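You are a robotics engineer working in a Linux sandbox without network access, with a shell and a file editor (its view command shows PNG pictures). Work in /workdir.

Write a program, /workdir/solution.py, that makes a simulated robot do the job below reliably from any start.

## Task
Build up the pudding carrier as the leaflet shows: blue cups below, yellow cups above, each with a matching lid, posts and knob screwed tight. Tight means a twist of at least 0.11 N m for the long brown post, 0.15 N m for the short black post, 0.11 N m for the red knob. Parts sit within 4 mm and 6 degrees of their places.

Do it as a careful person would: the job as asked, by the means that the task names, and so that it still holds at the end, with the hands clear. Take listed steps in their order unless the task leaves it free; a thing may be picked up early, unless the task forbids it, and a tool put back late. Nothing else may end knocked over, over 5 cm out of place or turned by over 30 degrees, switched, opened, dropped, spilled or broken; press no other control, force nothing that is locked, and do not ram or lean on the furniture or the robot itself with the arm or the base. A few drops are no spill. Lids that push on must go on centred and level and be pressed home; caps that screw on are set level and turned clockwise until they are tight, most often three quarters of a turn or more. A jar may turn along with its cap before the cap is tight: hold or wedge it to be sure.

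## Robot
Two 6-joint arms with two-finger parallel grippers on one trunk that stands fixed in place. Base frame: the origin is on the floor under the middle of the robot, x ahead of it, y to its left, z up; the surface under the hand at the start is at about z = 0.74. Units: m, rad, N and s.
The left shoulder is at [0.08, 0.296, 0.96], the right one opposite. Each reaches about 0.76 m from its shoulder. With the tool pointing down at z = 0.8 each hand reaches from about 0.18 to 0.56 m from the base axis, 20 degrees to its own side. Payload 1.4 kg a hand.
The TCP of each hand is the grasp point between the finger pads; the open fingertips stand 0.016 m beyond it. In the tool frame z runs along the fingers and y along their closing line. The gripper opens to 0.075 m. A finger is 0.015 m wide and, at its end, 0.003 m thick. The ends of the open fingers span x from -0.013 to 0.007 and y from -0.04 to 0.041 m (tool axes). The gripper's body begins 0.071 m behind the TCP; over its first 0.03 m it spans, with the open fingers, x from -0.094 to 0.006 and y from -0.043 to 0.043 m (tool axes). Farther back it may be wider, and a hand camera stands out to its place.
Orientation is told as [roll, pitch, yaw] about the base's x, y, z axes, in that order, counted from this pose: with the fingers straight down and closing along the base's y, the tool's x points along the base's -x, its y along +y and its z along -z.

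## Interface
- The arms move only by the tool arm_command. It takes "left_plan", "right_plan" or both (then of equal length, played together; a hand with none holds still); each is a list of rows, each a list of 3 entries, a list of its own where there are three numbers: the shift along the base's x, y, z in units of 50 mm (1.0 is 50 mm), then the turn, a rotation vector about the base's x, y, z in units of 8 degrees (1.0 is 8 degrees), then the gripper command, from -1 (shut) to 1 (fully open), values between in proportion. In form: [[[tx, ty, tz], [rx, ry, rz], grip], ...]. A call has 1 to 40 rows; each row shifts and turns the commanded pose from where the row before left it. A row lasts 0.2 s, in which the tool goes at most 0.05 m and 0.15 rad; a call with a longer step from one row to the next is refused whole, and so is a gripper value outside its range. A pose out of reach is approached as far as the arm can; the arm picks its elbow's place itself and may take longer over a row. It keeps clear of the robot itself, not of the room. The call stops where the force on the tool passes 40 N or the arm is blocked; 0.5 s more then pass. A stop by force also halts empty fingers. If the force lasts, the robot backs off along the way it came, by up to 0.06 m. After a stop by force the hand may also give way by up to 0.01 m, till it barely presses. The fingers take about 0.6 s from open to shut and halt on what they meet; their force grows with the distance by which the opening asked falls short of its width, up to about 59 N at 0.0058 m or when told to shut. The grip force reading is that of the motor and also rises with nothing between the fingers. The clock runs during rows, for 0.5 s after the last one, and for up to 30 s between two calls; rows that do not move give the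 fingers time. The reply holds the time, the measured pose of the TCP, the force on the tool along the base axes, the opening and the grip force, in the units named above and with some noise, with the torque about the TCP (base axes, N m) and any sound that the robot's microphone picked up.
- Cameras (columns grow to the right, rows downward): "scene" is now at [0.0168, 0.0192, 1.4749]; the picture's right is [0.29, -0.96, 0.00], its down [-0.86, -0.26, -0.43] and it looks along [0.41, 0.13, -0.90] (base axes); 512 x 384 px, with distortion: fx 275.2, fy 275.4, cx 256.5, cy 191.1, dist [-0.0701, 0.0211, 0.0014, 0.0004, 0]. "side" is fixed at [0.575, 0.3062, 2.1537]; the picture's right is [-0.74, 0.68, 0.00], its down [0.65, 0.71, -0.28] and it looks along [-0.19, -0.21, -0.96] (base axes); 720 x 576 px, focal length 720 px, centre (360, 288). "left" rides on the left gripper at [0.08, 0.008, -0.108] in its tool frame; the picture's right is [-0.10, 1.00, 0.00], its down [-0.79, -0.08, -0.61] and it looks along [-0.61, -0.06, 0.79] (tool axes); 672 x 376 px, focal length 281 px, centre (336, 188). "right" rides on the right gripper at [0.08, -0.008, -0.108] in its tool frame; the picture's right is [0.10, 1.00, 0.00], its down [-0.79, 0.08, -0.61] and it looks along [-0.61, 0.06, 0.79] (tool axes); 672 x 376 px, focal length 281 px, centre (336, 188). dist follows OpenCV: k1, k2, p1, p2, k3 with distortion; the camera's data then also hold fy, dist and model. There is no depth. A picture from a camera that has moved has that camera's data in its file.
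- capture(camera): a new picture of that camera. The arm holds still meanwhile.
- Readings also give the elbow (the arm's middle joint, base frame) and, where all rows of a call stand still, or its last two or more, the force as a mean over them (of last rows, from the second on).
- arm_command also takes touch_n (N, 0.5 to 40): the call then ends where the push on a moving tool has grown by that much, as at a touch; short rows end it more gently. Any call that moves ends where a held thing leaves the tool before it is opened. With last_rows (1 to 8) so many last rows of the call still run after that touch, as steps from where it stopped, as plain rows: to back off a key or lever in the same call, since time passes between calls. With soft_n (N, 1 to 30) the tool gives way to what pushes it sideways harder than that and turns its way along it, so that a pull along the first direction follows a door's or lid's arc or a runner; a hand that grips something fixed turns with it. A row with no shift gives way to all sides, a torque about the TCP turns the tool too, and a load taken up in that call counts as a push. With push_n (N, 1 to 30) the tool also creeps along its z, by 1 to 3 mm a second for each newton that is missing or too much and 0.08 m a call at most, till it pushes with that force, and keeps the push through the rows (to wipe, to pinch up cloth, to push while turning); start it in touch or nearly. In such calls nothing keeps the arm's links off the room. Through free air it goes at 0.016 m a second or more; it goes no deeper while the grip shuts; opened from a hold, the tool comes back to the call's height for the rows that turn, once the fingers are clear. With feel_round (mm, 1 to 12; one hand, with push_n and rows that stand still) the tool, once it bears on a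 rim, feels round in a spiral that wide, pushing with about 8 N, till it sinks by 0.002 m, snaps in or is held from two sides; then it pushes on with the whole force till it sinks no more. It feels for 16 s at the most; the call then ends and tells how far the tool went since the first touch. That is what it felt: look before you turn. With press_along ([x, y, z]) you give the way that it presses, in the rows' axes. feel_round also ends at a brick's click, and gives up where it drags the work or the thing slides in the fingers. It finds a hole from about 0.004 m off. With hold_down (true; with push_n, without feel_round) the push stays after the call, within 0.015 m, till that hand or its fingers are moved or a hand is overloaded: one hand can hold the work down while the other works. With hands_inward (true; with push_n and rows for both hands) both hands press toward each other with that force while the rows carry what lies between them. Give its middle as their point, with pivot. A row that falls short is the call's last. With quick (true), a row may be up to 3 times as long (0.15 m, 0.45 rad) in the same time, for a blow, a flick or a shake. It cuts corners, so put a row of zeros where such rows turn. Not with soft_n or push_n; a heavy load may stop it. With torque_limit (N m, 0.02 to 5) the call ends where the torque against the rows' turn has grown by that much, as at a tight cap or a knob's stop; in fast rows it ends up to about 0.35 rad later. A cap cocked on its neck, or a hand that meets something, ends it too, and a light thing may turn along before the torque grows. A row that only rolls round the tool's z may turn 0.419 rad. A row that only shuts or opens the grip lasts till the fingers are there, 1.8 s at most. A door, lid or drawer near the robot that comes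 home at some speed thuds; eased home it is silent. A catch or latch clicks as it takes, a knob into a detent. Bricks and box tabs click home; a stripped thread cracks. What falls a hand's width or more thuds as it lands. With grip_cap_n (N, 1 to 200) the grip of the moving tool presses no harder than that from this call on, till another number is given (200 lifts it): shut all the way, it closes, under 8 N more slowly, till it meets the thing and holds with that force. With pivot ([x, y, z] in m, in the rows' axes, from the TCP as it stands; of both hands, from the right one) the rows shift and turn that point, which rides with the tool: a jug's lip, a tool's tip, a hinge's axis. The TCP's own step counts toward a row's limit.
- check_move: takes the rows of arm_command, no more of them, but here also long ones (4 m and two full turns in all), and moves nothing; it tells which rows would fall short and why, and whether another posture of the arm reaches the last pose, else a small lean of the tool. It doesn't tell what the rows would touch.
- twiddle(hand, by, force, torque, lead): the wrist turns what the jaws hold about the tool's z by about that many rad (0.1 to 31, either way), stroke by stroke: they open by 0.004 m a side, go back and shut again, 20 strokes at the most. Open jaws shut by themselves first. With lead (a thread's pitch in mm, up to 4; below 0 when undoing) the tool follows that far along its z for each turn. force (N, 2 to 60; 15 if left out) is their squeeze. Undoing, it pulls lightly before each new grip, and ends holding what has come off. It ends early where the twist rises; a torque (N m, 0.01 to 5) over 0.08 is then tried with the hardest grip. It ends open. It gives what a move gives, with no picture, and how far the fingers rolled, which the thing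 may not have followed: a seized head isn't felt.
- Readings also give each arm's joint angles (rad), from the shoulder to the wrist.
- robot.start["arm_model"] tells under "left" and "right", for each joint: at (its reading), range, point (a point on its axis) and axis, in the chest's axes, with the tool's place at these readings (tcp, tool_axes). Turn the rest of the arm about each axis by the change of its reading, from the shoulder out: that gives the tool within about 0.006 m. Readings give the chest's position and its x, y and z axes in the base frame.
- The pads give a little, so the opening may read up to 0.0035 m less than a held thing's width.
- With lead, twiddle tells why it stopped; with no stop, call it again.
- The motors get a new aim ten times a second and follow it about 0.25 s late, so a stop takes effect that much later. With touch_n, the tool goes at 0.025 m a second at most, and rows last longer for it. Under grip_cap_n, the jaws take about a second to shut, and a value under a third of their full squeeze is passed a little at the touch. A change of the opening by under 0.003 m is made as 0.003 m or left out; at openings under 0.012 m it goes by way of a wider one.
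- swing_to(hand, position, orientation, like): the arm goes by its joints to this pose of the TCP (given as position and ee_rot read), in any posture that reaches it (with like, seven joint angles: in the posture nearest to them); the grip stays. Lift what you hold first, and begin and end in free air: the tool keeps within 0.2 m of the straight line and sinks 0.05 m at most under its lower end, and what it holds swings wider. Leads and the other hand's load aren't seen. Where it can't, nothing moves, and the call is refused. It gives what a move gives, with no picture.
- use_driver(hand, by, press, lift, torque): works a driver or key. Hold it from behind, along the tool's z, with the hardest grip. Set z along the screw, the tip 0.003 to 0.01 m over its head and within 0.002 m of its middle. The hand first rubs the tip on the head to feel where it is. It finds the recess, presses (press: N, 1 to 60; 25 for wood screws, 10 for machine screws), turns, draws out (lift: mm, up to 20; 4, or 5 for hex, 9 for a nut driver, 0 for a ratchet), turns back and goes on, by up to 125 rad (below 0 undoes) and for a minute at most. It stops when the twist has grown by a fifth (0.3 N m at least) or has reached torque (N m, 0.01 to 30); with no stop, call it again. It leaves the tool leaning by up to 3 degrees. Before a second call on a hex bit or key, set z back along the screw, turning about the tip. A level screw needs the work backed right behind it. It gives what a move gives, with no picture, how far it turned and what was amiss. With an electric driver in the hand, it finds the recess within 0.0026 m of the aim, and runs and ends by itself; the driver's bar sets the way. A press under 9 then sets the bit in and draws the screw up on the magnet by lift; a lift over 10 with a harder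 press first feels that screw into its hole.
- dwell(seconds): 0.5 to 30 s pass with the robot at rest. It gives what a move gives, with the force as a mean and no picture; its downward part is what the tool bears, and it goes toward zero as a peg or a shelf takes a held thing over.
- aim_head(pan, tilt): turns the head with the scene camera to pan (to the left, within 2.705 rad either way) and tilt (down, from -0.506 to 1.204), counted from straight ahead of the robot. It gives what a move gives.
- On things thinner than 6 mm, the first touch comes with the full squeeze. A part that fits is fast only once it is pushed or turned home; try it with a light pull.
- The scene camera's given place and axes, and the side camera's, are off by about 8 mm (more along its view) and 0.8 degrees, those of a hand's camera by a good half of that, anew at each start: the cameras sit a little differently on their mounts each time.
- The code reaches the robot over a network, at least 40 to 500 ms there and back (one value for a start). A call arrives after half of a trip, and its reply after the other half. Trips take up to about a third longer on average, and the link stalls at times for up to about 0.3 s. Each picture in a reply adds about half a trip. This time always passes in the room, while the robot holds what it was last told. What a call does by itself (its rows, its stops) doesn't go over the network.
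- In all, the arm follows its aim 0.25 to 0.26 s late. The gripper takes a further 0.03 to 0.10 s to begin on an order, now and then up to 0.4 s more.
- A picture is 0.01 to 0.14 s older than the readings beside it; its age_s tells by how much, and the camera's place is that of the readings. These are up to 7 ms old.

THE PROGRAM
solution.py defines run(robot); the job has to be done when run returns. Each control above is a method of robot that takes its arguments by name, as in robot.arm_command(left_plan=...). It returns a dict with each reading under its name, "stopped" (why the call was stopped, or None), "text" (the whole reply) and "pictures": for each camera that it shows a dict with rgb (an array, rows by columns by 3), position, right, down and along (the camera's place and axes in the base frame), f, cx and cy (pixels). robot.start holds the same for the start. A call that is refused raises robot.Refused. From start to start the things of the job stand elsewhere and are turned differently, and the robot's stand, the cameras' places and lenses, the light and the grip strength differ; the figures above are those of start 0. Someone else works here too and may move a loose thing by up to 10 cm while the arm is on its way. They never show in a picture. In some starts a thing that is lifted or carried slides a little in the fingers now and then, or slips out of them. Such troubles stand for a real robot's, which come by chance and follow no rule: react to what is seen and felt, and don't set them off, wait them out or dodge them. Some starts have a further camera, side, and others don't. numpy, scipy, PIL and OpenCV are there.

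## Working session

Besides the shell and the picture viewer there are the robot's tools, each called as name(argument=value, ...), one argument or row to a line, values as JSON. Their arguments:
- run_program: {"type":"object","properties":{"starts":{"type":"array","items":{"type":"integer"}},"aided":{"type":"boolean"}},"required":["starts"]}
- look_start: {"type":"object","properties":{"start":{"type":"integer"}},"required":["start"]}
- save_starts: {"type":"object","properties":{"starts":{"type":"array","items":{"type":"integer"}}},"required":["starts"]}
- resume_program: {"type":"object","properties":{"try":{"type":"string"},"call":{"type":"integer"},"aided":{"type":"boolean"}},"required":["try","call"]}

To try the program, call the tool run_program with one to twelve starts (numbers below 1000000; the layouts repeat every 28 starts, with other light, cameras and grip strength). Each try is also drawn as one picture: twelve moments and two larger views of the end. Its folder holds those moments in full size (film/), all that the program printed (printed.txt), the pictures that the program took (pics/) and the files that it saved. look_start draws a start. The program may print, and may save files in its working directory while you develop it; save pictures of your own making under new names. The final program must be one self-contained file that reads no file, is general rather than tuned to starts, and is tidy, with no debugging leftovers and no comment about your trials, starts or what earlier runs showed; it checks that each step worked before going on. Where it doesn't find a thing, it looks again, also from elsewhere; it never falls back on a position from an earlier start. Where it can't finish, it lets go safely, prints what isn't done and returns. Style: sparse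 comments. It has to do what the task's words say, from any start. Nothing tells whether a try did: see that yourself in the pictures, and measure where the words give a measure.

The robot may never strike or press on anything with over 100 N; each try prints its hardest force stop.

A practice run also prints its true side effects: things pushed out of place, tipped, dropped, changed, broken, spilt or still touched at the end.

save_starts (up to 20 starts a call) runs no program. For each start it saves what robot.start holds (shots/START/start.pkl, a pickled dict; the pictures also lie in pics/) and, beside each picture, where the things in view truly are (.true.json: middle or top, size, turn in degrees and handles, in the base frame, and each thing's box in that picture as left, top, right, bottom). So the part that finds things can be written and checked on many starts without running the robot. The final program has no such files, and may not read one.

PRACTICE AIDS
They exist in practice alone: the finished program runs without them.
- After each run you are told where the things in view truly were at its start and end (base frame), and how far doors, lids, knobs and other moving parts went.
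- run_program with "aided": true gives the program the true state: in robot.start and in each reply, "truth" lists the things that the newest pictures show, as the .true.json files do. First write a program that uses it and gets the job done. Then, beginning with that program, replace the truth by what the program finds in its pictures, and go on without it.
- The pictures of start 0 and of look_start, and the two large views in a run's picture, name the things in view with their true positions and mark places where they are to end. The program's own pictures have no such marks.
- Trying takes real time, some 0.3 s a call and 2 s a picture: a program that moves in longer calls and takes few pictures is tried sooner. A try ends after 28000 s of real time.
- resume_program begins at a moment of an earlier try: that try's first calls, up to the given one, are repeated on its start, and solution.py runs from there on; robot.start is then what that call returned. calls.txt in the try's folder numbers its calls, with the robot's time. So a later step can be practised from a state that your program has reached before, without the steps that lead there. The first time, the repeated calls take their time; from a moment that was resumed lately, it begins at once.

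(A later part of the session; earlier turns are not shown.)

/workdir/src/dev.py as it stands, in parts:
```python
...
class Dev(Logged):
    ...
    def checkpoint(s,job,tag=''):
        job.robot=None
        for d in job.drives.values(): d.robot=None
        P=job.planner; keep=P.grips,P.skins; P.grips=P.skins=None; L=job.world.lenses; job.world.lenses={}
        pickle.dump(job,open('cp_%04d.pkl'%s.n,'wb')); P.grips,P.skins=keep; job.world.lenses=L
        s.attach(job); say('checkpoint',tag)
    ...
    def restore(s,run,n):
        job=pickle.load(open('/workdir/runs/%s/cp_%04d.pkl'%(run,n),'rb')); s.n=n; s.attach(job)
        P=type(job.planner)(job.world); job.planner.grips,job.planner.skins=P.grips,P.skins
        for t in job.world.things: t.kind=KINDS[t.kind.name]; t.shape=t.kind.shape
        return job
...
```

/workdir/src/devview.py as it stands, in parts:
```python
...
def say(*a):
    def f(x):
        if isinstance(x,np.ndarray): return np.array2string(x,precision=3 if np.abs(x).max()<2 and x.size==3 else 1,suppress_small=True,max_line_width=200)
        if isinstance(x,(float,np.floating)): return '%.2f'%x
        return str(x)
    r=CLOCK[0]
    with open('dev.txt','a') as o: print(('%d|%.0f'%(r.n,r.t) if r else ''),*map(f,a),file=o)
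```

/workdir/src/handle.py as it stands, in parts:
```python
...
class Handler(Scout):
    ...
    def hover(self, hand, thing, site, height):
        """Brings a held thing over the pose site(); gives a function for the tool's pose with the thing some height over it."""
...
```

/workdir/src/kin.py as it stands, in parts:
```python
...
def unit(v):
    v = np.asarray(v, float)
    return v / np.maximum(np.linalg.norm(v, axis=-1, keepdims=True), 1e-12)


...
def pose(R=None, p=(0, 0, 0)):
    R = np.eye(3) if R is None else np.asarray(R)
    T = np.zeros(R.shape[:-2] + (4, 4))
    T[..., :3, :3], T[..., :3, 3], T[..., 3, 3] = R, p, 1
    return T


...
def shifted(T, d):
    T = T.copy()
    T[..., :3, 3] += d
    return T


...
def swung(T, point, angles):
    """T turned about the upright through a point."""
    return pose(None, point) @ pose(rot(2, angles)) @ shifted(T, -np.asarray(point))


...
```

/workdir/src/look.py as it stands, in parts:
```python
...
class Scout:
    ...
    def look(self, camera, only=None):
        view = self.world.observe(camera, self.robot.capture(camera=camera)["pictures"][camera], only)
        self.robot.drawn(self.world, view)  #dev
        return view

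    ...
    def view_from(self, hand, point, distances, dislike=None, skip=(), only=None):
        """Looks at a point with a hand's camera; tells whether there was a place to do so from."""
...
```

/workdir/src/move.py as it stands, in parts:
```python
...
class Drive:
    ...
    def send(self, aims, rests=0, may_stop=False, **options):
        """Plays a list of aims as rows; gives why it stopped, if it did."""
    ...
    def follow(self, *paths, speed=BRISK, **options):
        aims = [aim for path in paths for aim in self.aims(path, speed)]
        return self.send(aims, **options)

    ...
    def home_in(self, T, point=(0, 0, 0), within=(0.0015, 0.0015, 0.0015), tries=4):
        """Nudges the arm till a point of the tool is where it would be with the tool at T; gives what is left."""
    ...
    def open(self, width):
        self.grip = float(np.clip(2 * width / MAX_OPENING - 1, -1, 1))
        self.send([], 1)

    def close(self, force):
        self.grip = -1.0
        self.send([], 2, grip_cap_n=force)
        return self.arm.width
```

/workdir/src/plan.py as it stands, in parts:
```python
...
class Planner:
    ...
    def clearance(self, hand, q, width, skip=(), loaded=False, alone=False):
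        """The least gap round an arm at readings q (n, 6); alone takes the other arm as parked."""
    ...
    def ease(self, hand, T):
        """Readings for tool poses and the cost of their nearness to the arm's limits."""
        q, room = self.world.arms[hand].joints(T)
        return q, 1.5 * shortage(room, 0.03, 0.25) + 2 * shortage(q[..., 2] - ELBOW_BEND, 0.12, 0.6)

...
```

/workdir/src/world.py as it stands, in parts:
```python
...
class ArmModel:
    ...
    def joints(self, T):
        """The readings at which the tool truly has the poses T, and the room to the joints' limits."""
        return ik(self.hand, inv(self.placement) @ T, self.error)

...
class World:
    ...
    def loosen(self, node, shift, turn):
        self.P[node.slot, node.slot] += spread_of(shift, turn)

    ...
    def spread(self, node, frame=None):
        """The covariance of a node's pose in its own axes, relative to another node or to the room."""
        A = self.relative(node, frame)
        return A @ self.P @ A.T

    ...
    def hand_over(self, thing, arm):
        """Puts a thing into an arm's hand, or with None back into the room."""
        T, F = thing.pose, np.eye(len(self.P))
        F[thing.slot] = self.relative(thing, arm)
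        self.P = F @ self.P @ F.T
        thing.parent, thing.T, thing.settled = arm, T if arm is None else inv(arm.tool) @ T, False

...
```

```bash
cd /workdir; cat runs/009_start0/dev.txt runs/009_start2/dev.txt; tail -3 runs/009_start2/calls.txt
```

```text
37|65 truth: tit (7 -3 1 0)12 blc (8 -3 0 0)13 bll (8 -2 0 0)5 blc (8 -2 -0 0)6 bll (7 -3 0 1)4 blc (7 -3 0 0)3 bll (7 -3 1 0)6 yec (7 -3 0 0)5 yel (7 -2 0 0)7 yec (8 -3 0 0)2 yel (7 -2 0 0)4 yec (7 -3 0 0)10 yel (7 -4 0 0)4 lop (7 -3 -0 0)5 shp (7 -4 -0 1)2 knk (7 -3 -1 0)6 extra []
37|65 checkpoint surveyed
37|65 take blue cup left [0.234 0.005 0.775] cost 0.00 slant 0.00 tilt 0.05
45|76   closed 54.00 left [ 0.991 -0.245  1.   ]
47|78   in hand True 0.60 [   -2.3     0.5    31.3     1.1 -3136.     15.5] [ 0.7  0.6  0.9 10.7  8.6  8.7]
49|81   in hand True 0.75 [   -2.6     0.6    31.3     1.5 -3140.4    19.1] [0.6 0.5 0.8 7.7 6.1 8.7]
51|82   in hand True 0.73 [   -2.6     0.7    31.3     1.3 -3139.6    19.5] [0.6 0.5 0.7 6.3 5.2 8.7]
56|87   down left [-1.852 -0.359  0.26 ] short [ 0.698 -0.021 -0.438]
59|90   set True True [ 0.838  0.525 -0.819] 0.12
59|90 take blue lid left [0.347 0.45  0.767] cost 0.50 slant 0.00 tilt 0.23
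67|103   closed 14.90 left [-1.347 -0.191  0.181]
69|105   in hand True 0.92 [   3.7    0.3   31.1   -6.3 3141.4  -10.7] [ 0.6  0.5  0.9 18.7 15.8  8.8]
71|108   in hand True 0.93 [   3.7    0.3   31.1   -6.3 3139.1   -8.1] [ 0.5  0.5  0.8 14.  11.8  8.8]
73|110   in hand True 0.92 [   3.7    0.2   31.1   -6.3 3136.5   -6.4] [ 0.5  0.5  0.8 11.9  9.9  8.8]
75|112   down left [ 0.312 -0.049  1.654] short [ 1.526 -0.348 -0.064]
78|114   set True True [ 1.766 -0.002 -0.953] 0.85
78|114 checkpoint cup
78|114 take long post left [0.243 0.165 0.766] cost 1.06 slant 70.00 tilt 90.37
85|124   closed 24.10 left [ 0.661  0.126 -0.645]
87|125   in hand True 0.77 [   56.      0.6    31.2     0.3 -1948.4     3.1] [ 1.3  0.6  0.4  6.7 19.2  3. ]
87|125 Traceback (most recent call last):
  File "solution.py", line 16, in run
    hand,t,leave=J.take(t,lambda t:P.route(t,site())); tool=J.hover(hand,t,site,.03)
                                                            ~~~~~~~^^^^^^^^^^^^^^^^^
  File "/workdir/src/handle.py", line 96, in hover
    self.travel(hand, drive.arm.joints(tool(height))[0])
    ~~~~~~~~~~~^^^^^^^^^^^^^^^^^^^^^^^^^^^^^^^^^^^^^^^^^
  File "/workdir/src/look.py", line 34, in travel
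    raise Setback(f"no free way for the {hand} arm")
move.Setback: no free way for the left arm

35|56 truth: tit (-7 -2 1 0)13 blc (-9 -2 1 -1)2 bll (-10 -2 -0 -1)3 blc (-9 -1 0 0)7 bll (-9 -2 1 0)6 blc (-8 -2 0 0)5 bll (-7 -3 0 0)3 yec (-9 -1 0 0)6 yel (-9 -2 1 0)6 yec (-9 -1 0 0)2 yel (-10 -2 0 -0)3 yec (-9 -2 0 0)9 yel (-7 -4 0 0)2 lop (-8 -2 -0 0)4 shp (-8 -2 0 -0)4 knk (-8 -2 -1 0)6 extra []
35|56 checkpoint surveyed
35|56 take blue cup left [ 0.375 -0.162  0.775] cost 0.16 slant 30.00 tilt 0.04
42|69   closed 54.60 left [-1.25  -0.129  0.487]
44|70   in hand False 0.66 [   14.2    -0.3    24.1 -1922.3 -1925.9   518.8] [ 1.7  1.7  1.4 40.2 40.3  8.5]
46|74   in hand True 0.63 [   14.9    -0.7    24.8 -1921.4 -1912.9   491.5] [0.6 0.8 0.7 6.5 9.3 8.5]
48|76   in hand True 0.59 [   15.     -0.8    24.5 -1921.9 -1912.7   488. ] [0.5 0.7 0.7 4.9 7.  8.5]
53|80   down left [ 3.  -0.9  5.7] short [-1.311 -0.72  -0.061]
56|83   set True True [ 0.389 -1.352 -1.132] 0.21
56|83 take blue lid left [ 0.369 -0.249  0.767] cost 0.78 slant 40.00 tilt 0.06
64|97   closed 15.20 left [-0.921  0.728 -1.203]
66|98   in hand True 0.59 [   14.4    -0.5    25.9 -1262.9 -2181.1   428.2] [ 0.7  1.1  0.7 14.9 15.8  8.3]
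68|102   in hand True 0.63 [   14.3    -0.5    25.9 -1267.2 -2186.7   421.4] [ 0.6  1.   0.7 10.8 12.   8.3]
70|103   in hand True 0.67 [   14.2    -0.5    25.9 -1269.7 -2190.8   418.9] [ 0.6  0.9  0.6  9.1 10.1  8.3]
71|105   down left [ 0.459  0.521 -1.21 ] short [ 2.2 -0.5  1.4]
74|108   set True True [ 1.98  -0.496  0.32 ] 1.40
74|108 checkpoint cup
74|108 take long post left [0.38  0.059 0.806] cost 0.16 slant 30.00 tilt 0.03
81|119   closed 23.80 left [-0.168  0.73  -1.014]
83|120   in hand True 0.68 [   29.     -0.2    52.4 -2432.7 -1412.    660.9] [ 0.7  0.8  0.8 14.2 11.6  8.2]
85|124   in hand True 0.68 [   29.1    -0.2    52.2 -2430.3 -1411.    665.2] [ 0.6  0.6  0.7 10.8  8.3  8.2]
85|124 checkpoint hover
83 120.5 s capture
84 123.7 s arm_command
85 123.8 s capture
```

View /workdir/runs/009_start2/film.png

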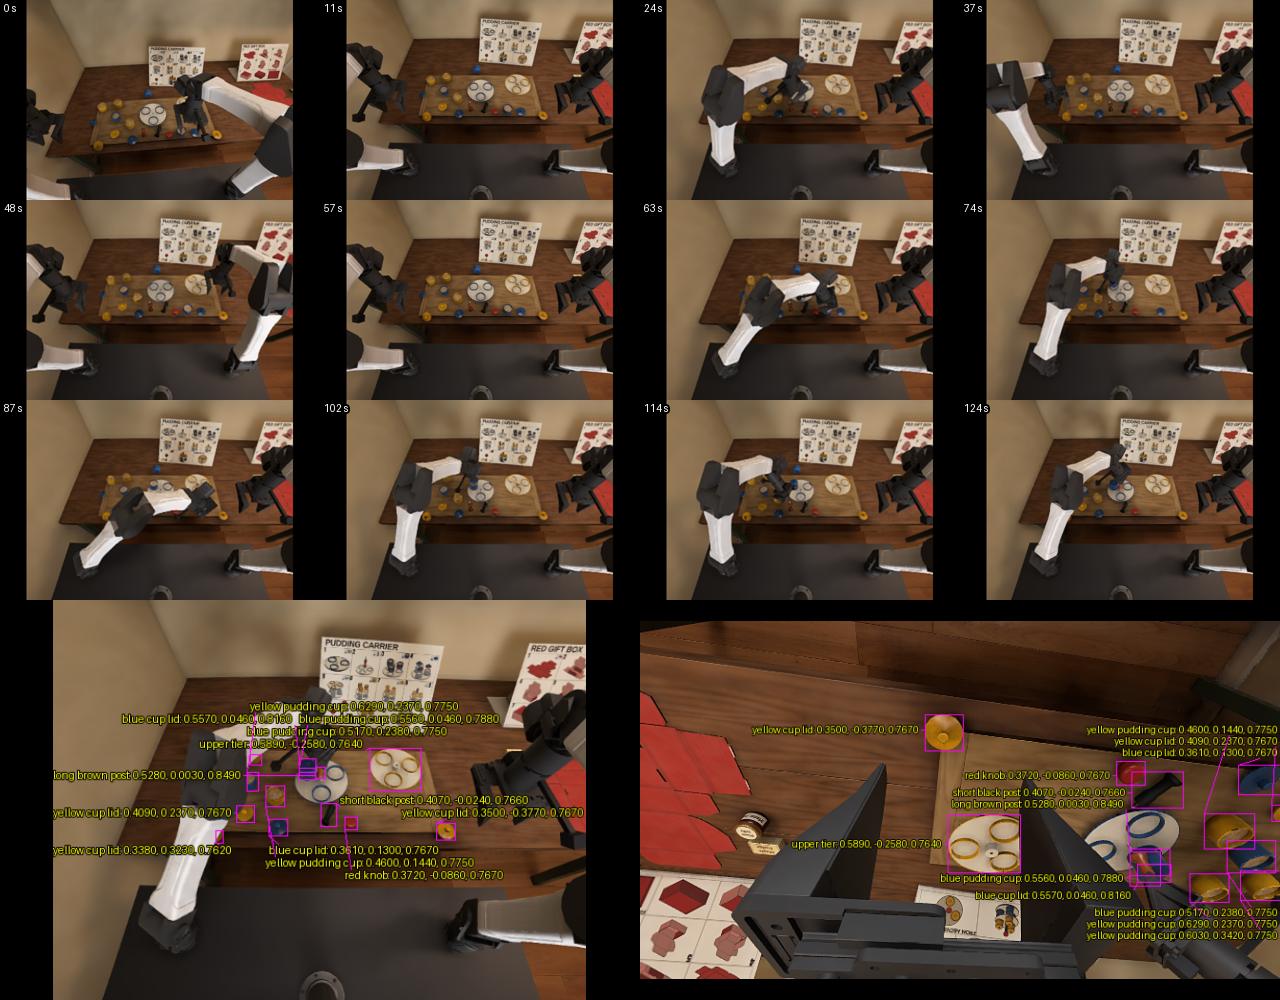

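```bash
cd /workdir; ls runs/009_start2/o runs/009_start0/o | tr '\n' ' '; cat > m.py <<'E'
import sys,cv2,numpy as np
# m.py run cols scale n n n ... -> v/m.png montage of overlays
run,cols,sc=sys.argv[1],int(sys.argv[2]),float(sys.argv[3]); ims=[]
for n in sys.argv[4:]:
    r=run
    if ':' in n: r,n=n.split(':')
    im=cv2.imread('runs/%s/o/%04d.jpg'%(r,int(n))); im=cv2.resize(im,(int(672*sc),int(376*sc)),interpolation=cv2.INTER_AREA if sc<1 else cv2.INTER_CUBIC); cv2.putText(im,n,(4,16),0,.55,(255,255,255),2); ims.append(im)
while len(ims)%cols: ims.append(0*ims[0])
cv2.imwrite('v/m.png',np.vstack([np.hstack(ims[i:i+cols]) for i in range(0,len(ims),cols)]))
E
python3 m.py 009_start2 2 1 44 48 66 70 74 85
```

```text
runs/009_start0/o: 0004.jpg 0006.jpg 0008.jpg 0010.jpg 0012.jpg 0014.jpg 0016.jpg 0018.jpg 0020.jpg 0023.jpg 0025.jpg 0027.jpg 0029.jpg 0031.jpg 0033.jpg 0035.jpg 0037.jpg 0040.jpg 0042.jpg 0047.jpg 0049.jpg 0051.jpg 0059.jpg 0062.jpg 0064.jpg 0069.jpg 0071.jpg 0073.jpg 0078.jpg 0081.jpg 0083.jpg 0087.jpg  runs/009_start2/o: 0004.jpg 0006.jpg 0008.jpg 0010.jpg 0012.jpg 0014.jpg 0016.jpg 0018.jpg 0020.jpg 0022.jpg 0025.jpg 0027.jpg 0029.jpg 0031.jpg 0033.jpg 0035.jpg 0038.jpg 0040.jpg 0044.jpg 0046.jpg 0048.jpg 0056.jpg 0059.jpg 0061.jpg 0066.jpg 0068.jpg 0070.jpg 0074.jpg 0077.jpg 0079.jpg 0083.jpg 0085.jpg 
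```

View /workdir/v/m.png

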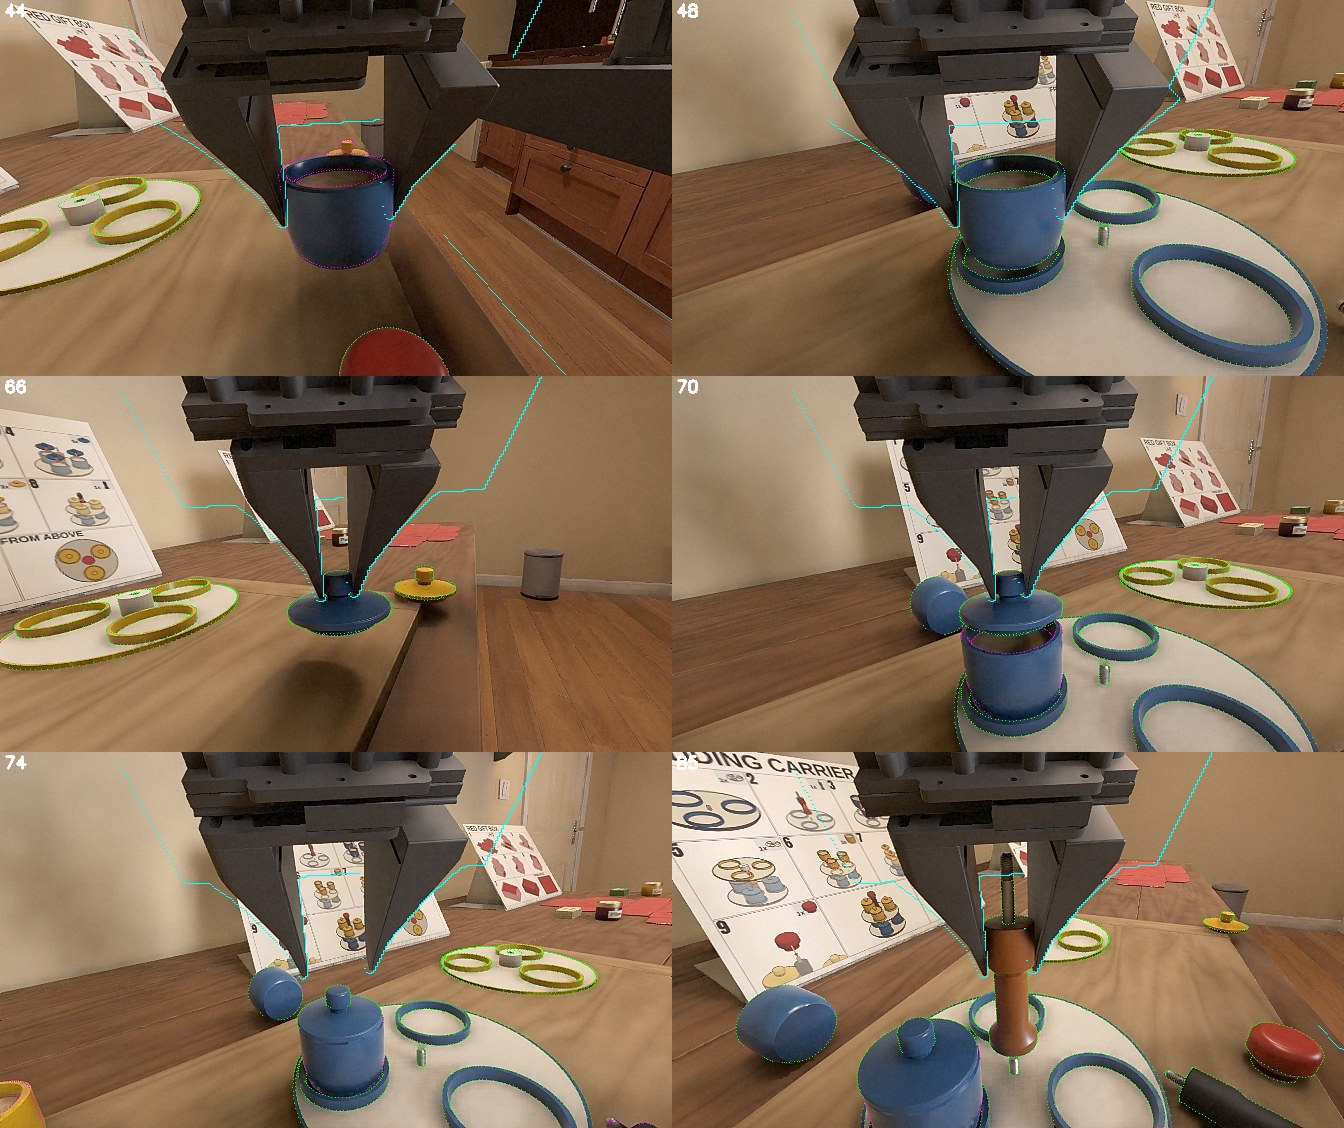

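```bash
cd /workdir; cat > solution.py <<'E'
import sys; sys.path.insert(0,'/workdir/src')
from handle import *
from dev import *
def run(robot):
    robot=Dev(robot); J=robot.restore('009_start2',85); W=J.world; P=J.planner
    try:
        base=W.of('base')[0]; t=W.of('long post')[0]; site=lambda: base.pose@pose(None,(0,0,.014)); h='left'; D=J.drives[h]
        tool=J.hover(h,t,site,.02)
        axis=unit(D.arm.camera.pose[:3,2]*(1,1,0))
        say('view',J.view_from('right',site()[:3,3]+.02*UP,[.14,.17,.2],lambda s:4*(s@axis)**2+2*s[:,2]**2,[base]))
        def st(tag):
            J.look('right',[base,t]); J.look(h,[base,t]); r=D.reply
            say(tag,(t.pose-site())[:3,3]*1000,'sd',np.sqrt(np.diag(W.spread(t,base)))*1000,'tilt',t.pose[:2,2]/DEGREE,'F',np.array(r[h+'_force']),'T',np.array(r[h+'_torque'])*1000,'lag',(D.aim-D.arm.q)*1000)
        st('hover'); foot=t.T[:3,3]
        D.home_in(tool(.016),foot,(.001,.001,.003),6); st('homed')
        robot.checkpoint(J,'homed')
        for z in (.010,.006,.0,-.006,-.012):
            D.go(tool(z),SLOW); st('z%.3f'%z)
        say(D.send([],5,push_n=6,feel_round=3,press_along=[0,0,-1],may_stop=True)); say(D.reply['text'][-600:]); st('felt')
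        robot.checkpoint(J,'felt')
    except Exception:
        say(traceback.format_exc())
E
```

```text
(no output)
```

resume_program(
  try="009_start2",
  call=85,
  aided=true,
)

```text
start 2: the program ran to its end; ended at 158 s after 27 calls; force stops 0; side effects: carrier post1 is still touched; picture: runs/010_start2/film.png
truly, at the start (base frame, m): upper tier middle [0.589, -0.258, 0.764], turned 13.0 degrees; blue pudding cup middle [0.712, 0.03, 0.767], turned 88.0 degrees; blue cup lid middle [0.501, 0.393, 0.762], turned 13.0 degrees; blue pudding cup middle [0.517, 0.238, 0.775], turned 83.0 degrees; blue cup lid middle [0.361, 0.13, 0.767], turned 64.0 degrees; blue pudding cup middle [0.383, -0.16, 0.775], turned 67.0 degrees; blue cup lid middle [0.376, -0.246, 0.767], turned 93.0 degrees; yellow pudding cup middle [0.629, 0.237, 0.775], turned 99.0 degrees; yellow cup lid middle [0.409, 0.237, 0.767], turned -90.0 degrees; yellow pudding cup middle [0.603, 0.342, 0.775], turned -59.0 degrees; yellow cup lid middle [0.338, 0.323, 0.762], turned -160.0 degrees; yellow pudding cup middle [0.46, 0.144, 0.775], turned 2.0 degrees; yellow cup lid middle [0.35, -0.377, 0.767], turned -149.0 degrees; long brown post middle [0.389, 0.06, 0.806], turned -90.0 degrees; short black post middle [0.405, -0.029, 0.766], turned -22.0 degrees; red knob middle [0.372, -0.086, 0.767], turned 0.0 degrees
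truly, at the end (base frame, m): upper tier middle [0.589, -0.258, 0.764], turned 13.0 degrees; blue pudding cup middle [0.712, 0.03, 0.767], turned 88.0 degrees; blue cup lid middle [0.501, 0.393, 0.761], turned 13.0 degrees; blue pudding cup middle [0.517, 0.238, 0.775], turned 83.0 degrees; blue cup lid middle [0.361, 0.13, 0.767], turned 64.0 degrees; blue pudding cup middle [0.556, 0.046, 0.788], turned 127.0 degrees; blue cup lid middle [0.557, 0.046, 0.816], turned 123.0 degrees; yellow pudding cup middle [0.629, 0.237, 0.775], turned 99.0 degrees; yellow cup lid middle [0.409, 0.237, 0.767], turned -90.0 degrees; yellow pudding cup middle [0.603, 0.342, 0.775], turned -59.0 degrees; yellow cup lid middle [0.337, 0.323, 0.762], turned -161.0 degrees; yellow pudding cup middle [0.46, 0.144, 0.775], turned 2.0 degrees; yellow cup lid middle [0.35, -0.377, 0.767], turned -149.0 degrees; long brown post middle [0.529, 0.0, 0.823], turned -33.0 degrees; short black post middle [0.407, -0.024, 0.766], turned 62.0 degrees; red knob middle [0.372, -0.086, 0.767], turned 0.0 degrees
```

```bash
cd /workdir; cat runs/010_start2/dev.txt; ls runs/010_start2/o | tr '\n' ' '; head -3 runs/010_start2/calls.txt;  tail -2 runs/010_start2/calls.txt
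```

```text
87|126   in hand True 0.71 [   29.     -0.2    52.2 -2429.8 -1410.8   666.2] [0.5 0.5 0.6 9.2 7.1 8.2]
89|130 view True
91|130 hover [-4.4  2.5 19.7] sd [0.2 0.3 0.2 5.2 4.2 7.1] tilt [ 0.8 -1.1] F [-1.   0.3  1.1] T [-30.  50.  30.] lag [  2.   11.4  10.  -13.5  -8.5  -6. ]
94|132 homed [-0.2  0.6 15.7] sd [0.2 0.3 0.3 4.6 3.7 7.1] tilt [ 0.6 -1. ] F [-8.7  4.5 -1.7] T [ 20. -20.  10.] lag [  1.    8.1  -1.7 -14.8  -7.4  -2.1]
94|132 checkpoint homed
97|133 z0.010 [-0.7  0.3  7.9] sd [0.3 0.3 0.3 4.2 3.4 7.1] tilt [ 0.2 -0.3] F [10.5 -6.2 -1.8] T [ 50.  80. -30.] lag [  3.7 -16.3   9.9  -7.5  -8.4   1.5]
100|135 z0.006 [-0.4  0.4  5.1] sd [0.2 0.2 0.2 3.9 3.2 7.1] tilt [-0.  -0.1] F [-5.5  1.7 -2. ] T [-90. -70.  10.] lag [  4.2 -15.3   8.   -7.9  -6.3  -1.6]
103|136 z0.000 [ 0.2 -0.4  3.8] sd [0.2 0.2 0.3 3.6 3.  7.1] tilt [-0.1  0.1] F [-2.5  0.9  2.8] T [90.  0. 20.] lag [  4.1  15.6  12.4 -13.4  -5.1   3.8]
106|138 z-0.006 [ 0.3 -0.6  3.7] sd [0.2 0.2 0.2 3.4 2.8 7.1] tilt [-0.1  0.1] F [ 1.5 -1.7  4.6] T [200.  20.   0.] lag [  4.   23.8  22.7 -27.2  -4.7   1.6]
109|140 z-0.012 [ 0.4 -0.9  3.2] sd [0.2 0.2 0.2 3.3 2.7 7.1] tilt [-0.1  0.1] F [ 2.8 -1.5  7.3] T [210.  10. -30.] lag [  4.5  29.6  31.1 -29.8  -5.1  -4.1]
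110|158 None
110|158 n: [0.4652, -0.0121, 0.8152]
right_ee_rot: [0.058, -1.188, 0.194]
right_force: [-1.9, -0.9, 2.3]
right_mean force: [-1.01, -1.28, 1.59]
right_torque: [0.0, 0.03, 0.02]
right_grip_width: 0.075
right_grip_force: 0.0
right_joint angles: [0.747, 0.658, 0.0, 2.218, -0.88, 2.023, 0.22]
right_elbow: [0.1929, -0.1772, 1.169]
left joints allow a turn about the tool's z of: [0.873, -2.618]
the left tool went since the first touch: [0.0002, -0.0003, -0.0014]
chest position: [-0.0002, 0.0002, 0.9599]
chest axes: [[1.0, 0.0, 0.0002], [0.0, 1.0, -0.0001], [-0.0002, 0.0001, 1.0]]
head pan, tilt: [0.0, 1.049]
112|158 felt [ 0.1 -0.6  3.1] sd [ 0.4  0.4  0.5 10.6  9.4 70.3] tilt [ 0.2 -0.4] F [-6.6  3.9  8.8] T [  0. -10.  60.] lag [ 0.3 -3.   7.1 -7.5  1.4  0.3]
112|158 checkpoint felt
0087.jpg 0089.jpg 0090.jpg 0091.jpg 0093.jpg 0094.jpg 0096.jpg 0097.jpg 0099.jpg 0100.jpg 0102.jpg 0103.jpg 0105.jpg 0106.jpg 0108.jpg 0109.jpg 0111.jpg 0112.jpg 1 7.4 s arm_command
2 9.4 s arm_command
3 10.7 s aim_head
111 158.1 s capture
112 158.3 s capture
```

```bash
cd /workdir; python3 m.py 010_start2 2 1 93 94 108 109; cat > solution.py <<'E'
import sys; sys.path.insert(0,'/workdir/src')
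from handle import *
from dev import *
def run(robot):
    robot=Dev(robot); J=robot.restore('010_start2',112); W=J.world; P=J.planner
    try:
        base=W.of('base')[0]; t=W.of('long post')[0]; site=lambda: base.pose@pose(None,(0,0,.014)); h='left'; D=J.drives[h]; A=D.arm
        known=set(D.reply)|{'left_mean force','right_mean force'}
        def st(tag,look=False):
            if look: J.look('right',[base,t])
            r=D.reply
            say(tag,'z %.1f'%((t.pose-site())[2,3]*1000),'F',np.array(r[h+'_force']),'T',np.array(r[h+'_torque'])*1000,'lag',(D.aim-D.arm.q)*1000,'w %.1f'%(A.width*1000),r[h+'_grip_force'],{k:v for k,v in r.items() if k not in known})
        angles=np.arange(-180,181,5)*DEGREE
        T0=A.tool; c=site()[:3,3]
        Ts=swung(T0,c,angles); q,e=P.ease(h,Ts); gap=P.clearance(h,q,.034,[t])
        ok=np.isfinite(e)&(gap>.003); say(np.round(angles[ok]/DEGREE))
        hi=0
        while ok[36+hi+1]: hi+=1
        lo=0
        while ok[36+lo-1]: lo-=1
        hi=min(hi,12); lo=max(lo,-12); a=0; total=0
        for k in range(9):
            for b in range(a-3,lo-1,-3):
                D.follow(A.joints(swung(shifted(T0,-.003*UP),c,np.linspace(b+3,b,4)*5*DEGREE))[0],speed=GENTLE,may_stop=True); total+=15; st('s%d %d tot %d'%(k,b*5,total))
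            D.open(.034); W.hand_over(t,None); W.loosen(t,[.0003,.0003,.003],.005); J.look(h,[base,t]); st('open',True)
            T0=shifted(T0,UP*0)
            D.follow(A.joints(swung(T0,c,np.linspace(b,hi,20)*5*DEGREE))[0],may_stop=True); a=hi
            D.home_in(swung(T0,c,hi*5*DEGREE)); D.close(25); W.hand_over(t,A); robot.checkpoint(J,'k%d'%k)
        D.open(.04)
    except Exception:
        say(traceback.format_exc())
E
```

```text
(no output)
```

View /workdir/v/m.png

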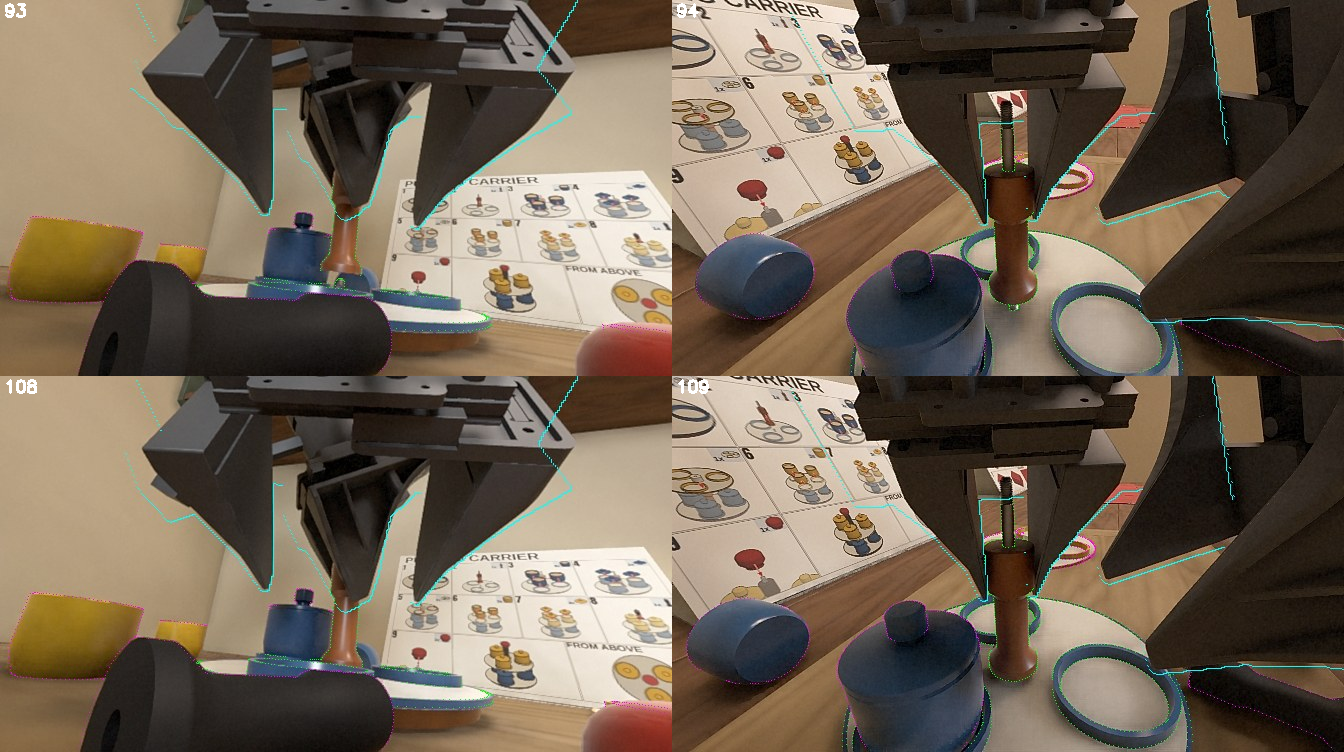

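resume_program(
  try="010_start2",
  call=112,
  aided=true,
)

```text
start 2: the program ran to its end; ended at 309 s after 114 calls; force stops 0; side effects: none; picture: runs/011_start2/film.png
truly, at the start (base frame, m): upper tier middle [0.589, -0.258, 0.764], turned 13.0 degrees; blue pudding cup middle [0.712, 0.03, 0.767], turned 88.0 degrees; blue cup lid middle [0.501, 0.393, 0.762], turned 13.0 degrees; blue pudding cup middle [0.517, 0.238, 0.775], turned 83.0 degrees; blue cup lid middle [0.361, 0.13, 0.767], turned 64.0 degrees; blue pudding cup middle [0.383, -0.16, 0.775], turned 67.0 degrees; blue cup lid middle [0.376, -0.246, 0.767], turned 93.0 degrees; yellow pudding cup middle [0.629, 0.237, 0.775], turned 99.0 degrees; yellow cup lid middle [0.409, 0.237, 0.767], turned -90.0 degrees; yellow pudding cup middle [0.603, 0.342, 0.775], turned -59.0 degrees; yellow cup lid middle [0.338, 0.323, 0.762], turned -160.0 degrees; yellow pudding cup middle [0.46, 0.144, 0.775], turned 2.0 degrees; yellow cup lid middle [0.35, -0.377, 0.767], turned -149.0 degrees; long brown post middle [0.389, 0.06, 0.806], turned -90.0 degrees; short black post middle [0.405, -0.029, 0.766], turned -22.0 degrees; red knob middle [0.372, -0.086, 0.767], turned 0.0 degrees
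truly, at the end (base frame, m): upper tier middle [0.589, -0.258, 0.764], turned 13.0 degrees; blue pudding cup middle [0.712, 0.03, 0.767], turned 88.0 degrees; blue cup lid middle [0.501, 0.393, 0.761], turned 13.0 degrees; blue pudding cup middle [0.517, 0.238, 0.775], turned 83.0 degrees; blue cup lid middle [0.361, 0.13, 0.767], turned 64.0 degrees; blue pudding cup middle [0.555, 0.048, 0.788], turned 123.0 degrees; blue cup lid middle [0.555, 0.05, 0.816], turned 115.0 degrees; yellow pudding cup middle [0.629, 0.237, 0.775], turned 99.0 degrees; yellow cup lid middle [0.409, 0.237, 0.767], turned -90.0 degrees; yellow pudding cup middle [0.603, 0.342, 0.775], turned -59.0 degrees; yellow cup lid middle [0.337, 0.323, 0.762], turned -162.0 degrees; yellow pudding cup middle [0.46, 0.144, 0.775], turned 2.0 degrees; yellow cup lid middle [0.35, -0.377, 0.767], turned -149.0 degrees; long brown post middle [0.529, 0.0, 0.822], turned -176.0 degrees; short black post middle [0.407, -0.025, 0.766], turned 62.0 degrees; red knob middle [0.372, -0.086, 0.767], turned 0.0 degrees
```

```bash
cd /workdir; cut -c1-190 runs/011_start2/dev.txt | sed 's/  */ /g' | grep -v checkp
```

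```text
112|158 [-35. -30. -25. -20. -15. -10. -5. 0. 5. 10. 15. 20. 25.]
113|161 s0 -15 tot 15 z 1.9 F [-9.6 5. 9.1] T [-80. 20. 50.] lag [ 3.6 13.3 -6.5 5.3 -5.6 -5.5] w 23.8 21.50 {}
114|163 s0 -30 tot 30 z 1.3 F [-7.2 4.1 8.7] T [-20. 130. 30.] lag [ 5.8 33.1 -26.9 25.7 -11.4 -11.8] w 23.8 21.20 {}
117|164 open z -27.5 F [-6.6 3.6 3. ] T [-100. -80. 10.] lag [ 4.7 -18.1 -12.6 15.2 -22.3 5.7] w 33.7 0.10 {}
124|174 s1 10 tot 45 z -27.2 F [-4.7 2.6 1.2] T [ 0. -90. 60.] lag [ 1.2 16.2 -8.7 8.4 -6.1 -6.4] w 24.0 21.60 {}
125|176 s1 -5 tot 60 z -27.2 F [-3.2 0.2 1.9] T [ 70. -50. 110.] lag [ 3. 16.3 -4.6 3. -3.6 -1. ] w 24.0 21.70 {}
126|178 s1 -20 tot 75 z -27.8 F [-5.8 1.8 1.2] T [ 60. -70. 60.] lag [ 3.5 16.1 -5.4 3.5 -4.9 -1.6] w 24.0 21.90 {}
127|180 s1 -35 tot 90 z -27.4 F [ 5.2 -1.7 3.6] T [150. -10. 80.] lag [ 3.1 29. -26.9 22.8 -4.2 -9.7] w 24.0 21.90 {}
130|181 open z 3.6 F [-3.1 1.9 -1.3] T [30. 0. 20.] lag [ 4.6 23.7 -7.4 12.8 -4. -12.6] w 33.9 0.00 {}
137|191 s2 10 tot 105 z 4.1 F [-6.4 2.8 -0.3] T [ -70. -150. 30.] lag [ 3.4 15.7 -2.8 1.5 -8.7 -3.1] w 23.8 20.90 {}
138|193 s2 -5 tot 120 z 3.9 F [-7.8 1.8 0.7] T [ 100. -110. 50.] lag [ 2.8 16.3 -3.7 1.5 -3.3 -5.3] w 23.8 21.70 {}
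139|195 s2 -20 tot 135 z 3.3 F [-8. 3.5 1.3] T [ 80. -160. 50.] lag [ 1.7 10.2 7.2 -6.4 -0.4 -7.5] w 23.8 21.80 {}
140|197 s2 -35 tot 150 z 2.9 F [-9.4 4.7 1.8] T [ 50. -70. 90.] lag [ 3. 0.5 25.3 -11.7 -0.9 -6.9] w 23.8 20.60 {}
143|198 open z 3.6 F [ 2.7 -1. 1.3] T [-10. 40. -20.] lag [ 3.1 -24.8 75.7 -40.9 -0. -8.6] w 33.7 0.10 {}
150|208 s3 10 tot 165 z 3.7 F [-9.6 5.3 -0.3] T [ -70. -110. 70.] lag [ 1.8 15.5 -7.8 1.9 -7.9 -5.6] w 23.8 22.30 {}
151|210 s3 -5 tot 180 z 3.7 F [-5.1 2.3 -0.2] T [ 60. -170. 70.] lag [ 2.3 13.7 -2.5 -4. -9.1 -2.3] w 23.8 21.70 {}
152|212 s3 -20 tot 195 z 3.6 F [-6. 3.1 0. ] T [ 60. -120. 70.] lag [ 2.5 8.3 8. -11.6 -9.1 -3.9] w 24.0 22.40 {}
153|214 s3 -35 tot 210 z 2.3 F [-8.4 3. 0.2] T [ 90. -70. 30.] lag [ 0.9 -10. 26.9 -22.4 -4.3 -3.9] w 24.0 22.10 {}
156|215 open z 2.9 F [-5.1 2.5 1.1] T [ 40. -20. 10.] lag [ 1. -36.8 69. -50. 10.5 -4.4] w 33.9 0.10 {}
163|225 s4 10 tot 225 z 3.3 F [-4.1 1.8 0.9] T [120. 90. 90.] lag [ 1.5 20.6 -14.3 10.8 -5.8 -8.2] w 24.0 22.30 {}
164|227 s4 -5 tot 240 z 2.8 F [-4.8 2.2 2.3] T [ 60. -10. 60.] lag [ 3.2 20.6 -12.8 9.1 -7.5 -7.9] w 24.0 22.00 {}
165|228 s4 -20 tot 255 z 2.8 F [ 2.5 -1.2 3.2] T [ 80. -70. 80.] lag [ 3.8 15.3 -0.8 -1.7 -9.1 -4.6] w 24.0 21.90 {}
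166|230 s4 -35 tot 270 z 2.0 F [-6.9 3. 1.4] T [ 50. -40. 100.] lag [ 3.5 7.9 11.6 -6.4 -8.8 -4.9] w 24.0 22.10 {}
169|232 open z 2.7 F [-0.8 0.2 -0.6] T [-20. 10. 30.] lag [ 5.6 -10. 52.1 -29.1 -8.8 -7.6] w 33.9 0.00 {}
174|240 s5 10 tot 285 z 2.8 F [-4.4 4. 1.4] T [-110. -30. 70.] lag [ 1.9 16.8 -7.2 5.5 -1.1 -6.9] w 23.8 20.90 {}
175|242 s5 -5 tot 300 z 2.6 F [-5.8 3.2 1.5] T [ 80. -30. 90.] lag [ 2.6 15.4 0.3 -2.3 -5.1 -6.3] w 23.8 20.70 {}
176|244 s5 -20 tot 315 z 2.3 F [-10.5 5.2 1.9] T [ -40. -160. 80.] lag [ 3.8 16.7 -3. 0.7 -6.1 -5.5] w 23.8 20.50 {}
177|246 s5 -35 tot 330 z 2.4 F [-6.4 3.5 1.8] T [ 80. -80. 50.] lag [ 2.8 19.7 -10. 7. -5.2 -8.5] w 23.8 20.30 {}
180|248 open z 3.0 F [ 0.2 -1.1 0.4] T [40. 20. 10.] lag [ 5.2 14.8 3.4 -0.3 -6.8 -12.5] w 33.7 0.00 {}
187|258 s6 10 tot 345 z 3.5 F [-6.5 1.6 1. ] T [-20. 0. 100.] lag [ 1.9 19.7 -10.5 8.7 -5. -5.2] w 24.0 20.80 {}
188|260 s6 -5 tot 360 z 3.3 F [ 5.6 -4. 3.5] T [180. 0. 70.] lag [ 4. 14.3 3.7 -5.5 -9.1 -5.2] w 24.0 20.80 {}
189|261 s6 -20 tot 375 z 2.5 F [-11.6 4.8 1.5] T [ 40. -110. 0.] lag [ 2.4 13.5 2.2 -4.2 -2.8 -3.2] w 24.0 20.70 {}
190|263 s6 -35 tot 390 z 2.4 F [ 4.2 -2.6 3.6] T [150. 70. 60.] lag [ 3.1 1.4 26.3 -13.4 -4.3 -5.9] w 24.0 21.00 {}
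193|265 open z 2.8 F [ 2. -1.1 0.6] T [10. 10. 20.] lag [ 3.9 -10.5 40.1 -30.6 -5.7 -8.5] w 33.9 0.00 {}
200|275 s7 10 tot 405 z 2.5 F [-9.7 5.3 1. ] T [ 10. -240. 80.] lag [ 1.3 17.7 -1.8 -4.1 -5.2 -3.2] w 23.8 21.80 {}
201|277 s7 -5 tot 420 z 2.5 F [-6.5 2.9 2.8] T [ -30. -170. 20.] lag [ 2.9 17.9 -1.1 -4.6 -8.3 -5.9] w 23.8 22.10 {}
202|279 s7 -20 tot 435 z 2.3 F [-6.2 1.3 1.9] T [150. 10. 40.] lag [ 2. 20.6 -8.1 1.7 -6. -5.2] w 23.8 22.10 {}
203|281 s7 -35 tot 450 z 1.5 F [-7. 4. 2.1] T [-40. -70. 20.] lag [ 3.3 11.7 7.9 -4.6 -7.1 -8.1] w 23.8 22.30 {}
206|282 open z 2.8 F [-2.7 1. 0.3] T [10. 0. 0.] lag [ 3.6 2.3 32.5 -19.9 -8.3 -10.7] w 33.9 0.00 {}
213|293 s8 10 tot 465 z 3.2 F [-5.8 3.3 0.2] T [-20. -90. 50.] lag [ 2.5 14.6 -8.5 4.6 -4.6 -4.1] w 23.8 20.50 {}
214|294 s8 -5 tot 480 z 2.7 F [-7.6 3.5 0. ] T [ -10. -180. 30.] lag [ 2.7 11.2 0.8 -4.9 -7.1 -3.7] w 23.8 20.60 {}
215|296 s8 -20 tot 495 z 3.1 F [ 2.7 -1.3 2.2] T [160. -80. 60.] lag [ 1.7 12.6 -2.1 -0.8 -5.7 -4.6] w 23.8 20.80 {}
216|298 s8 -35 tot 510 z 1.9 F [-6.6 2.4 1.4] T [100. -40. 70.] lag [ 2. -15.8 26.9 -25.7 -5.4 -2. ] w 23.8 20.90 {}
219|299 open z 2.5 F [ 1.5 -1.6 0.4] T [ 0. -10. 10.] lag [ 2.4 -32.5 47.5 -37.5 -6.1 -4. ] w 33.9 0.00 {}
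```

```bash
cd /workdir; ls runs/011_start2/o | tr '\n' ' '; python3 m.py 011_start2 3 .66 116 117 129 130 142 143 218 219
```

```text
0116.jpg 0117.jpg 0129.jpg 0130.jpg 0142.jpg 0143.jpg 0155.jpg 0156.jpg 0168.jpg 0169.jpg 0179.jpg 0180.jpg 0192.jpg 0193.jpg 0205.jpg 0206.jpg 0218.jpg 0219.jpg 
```

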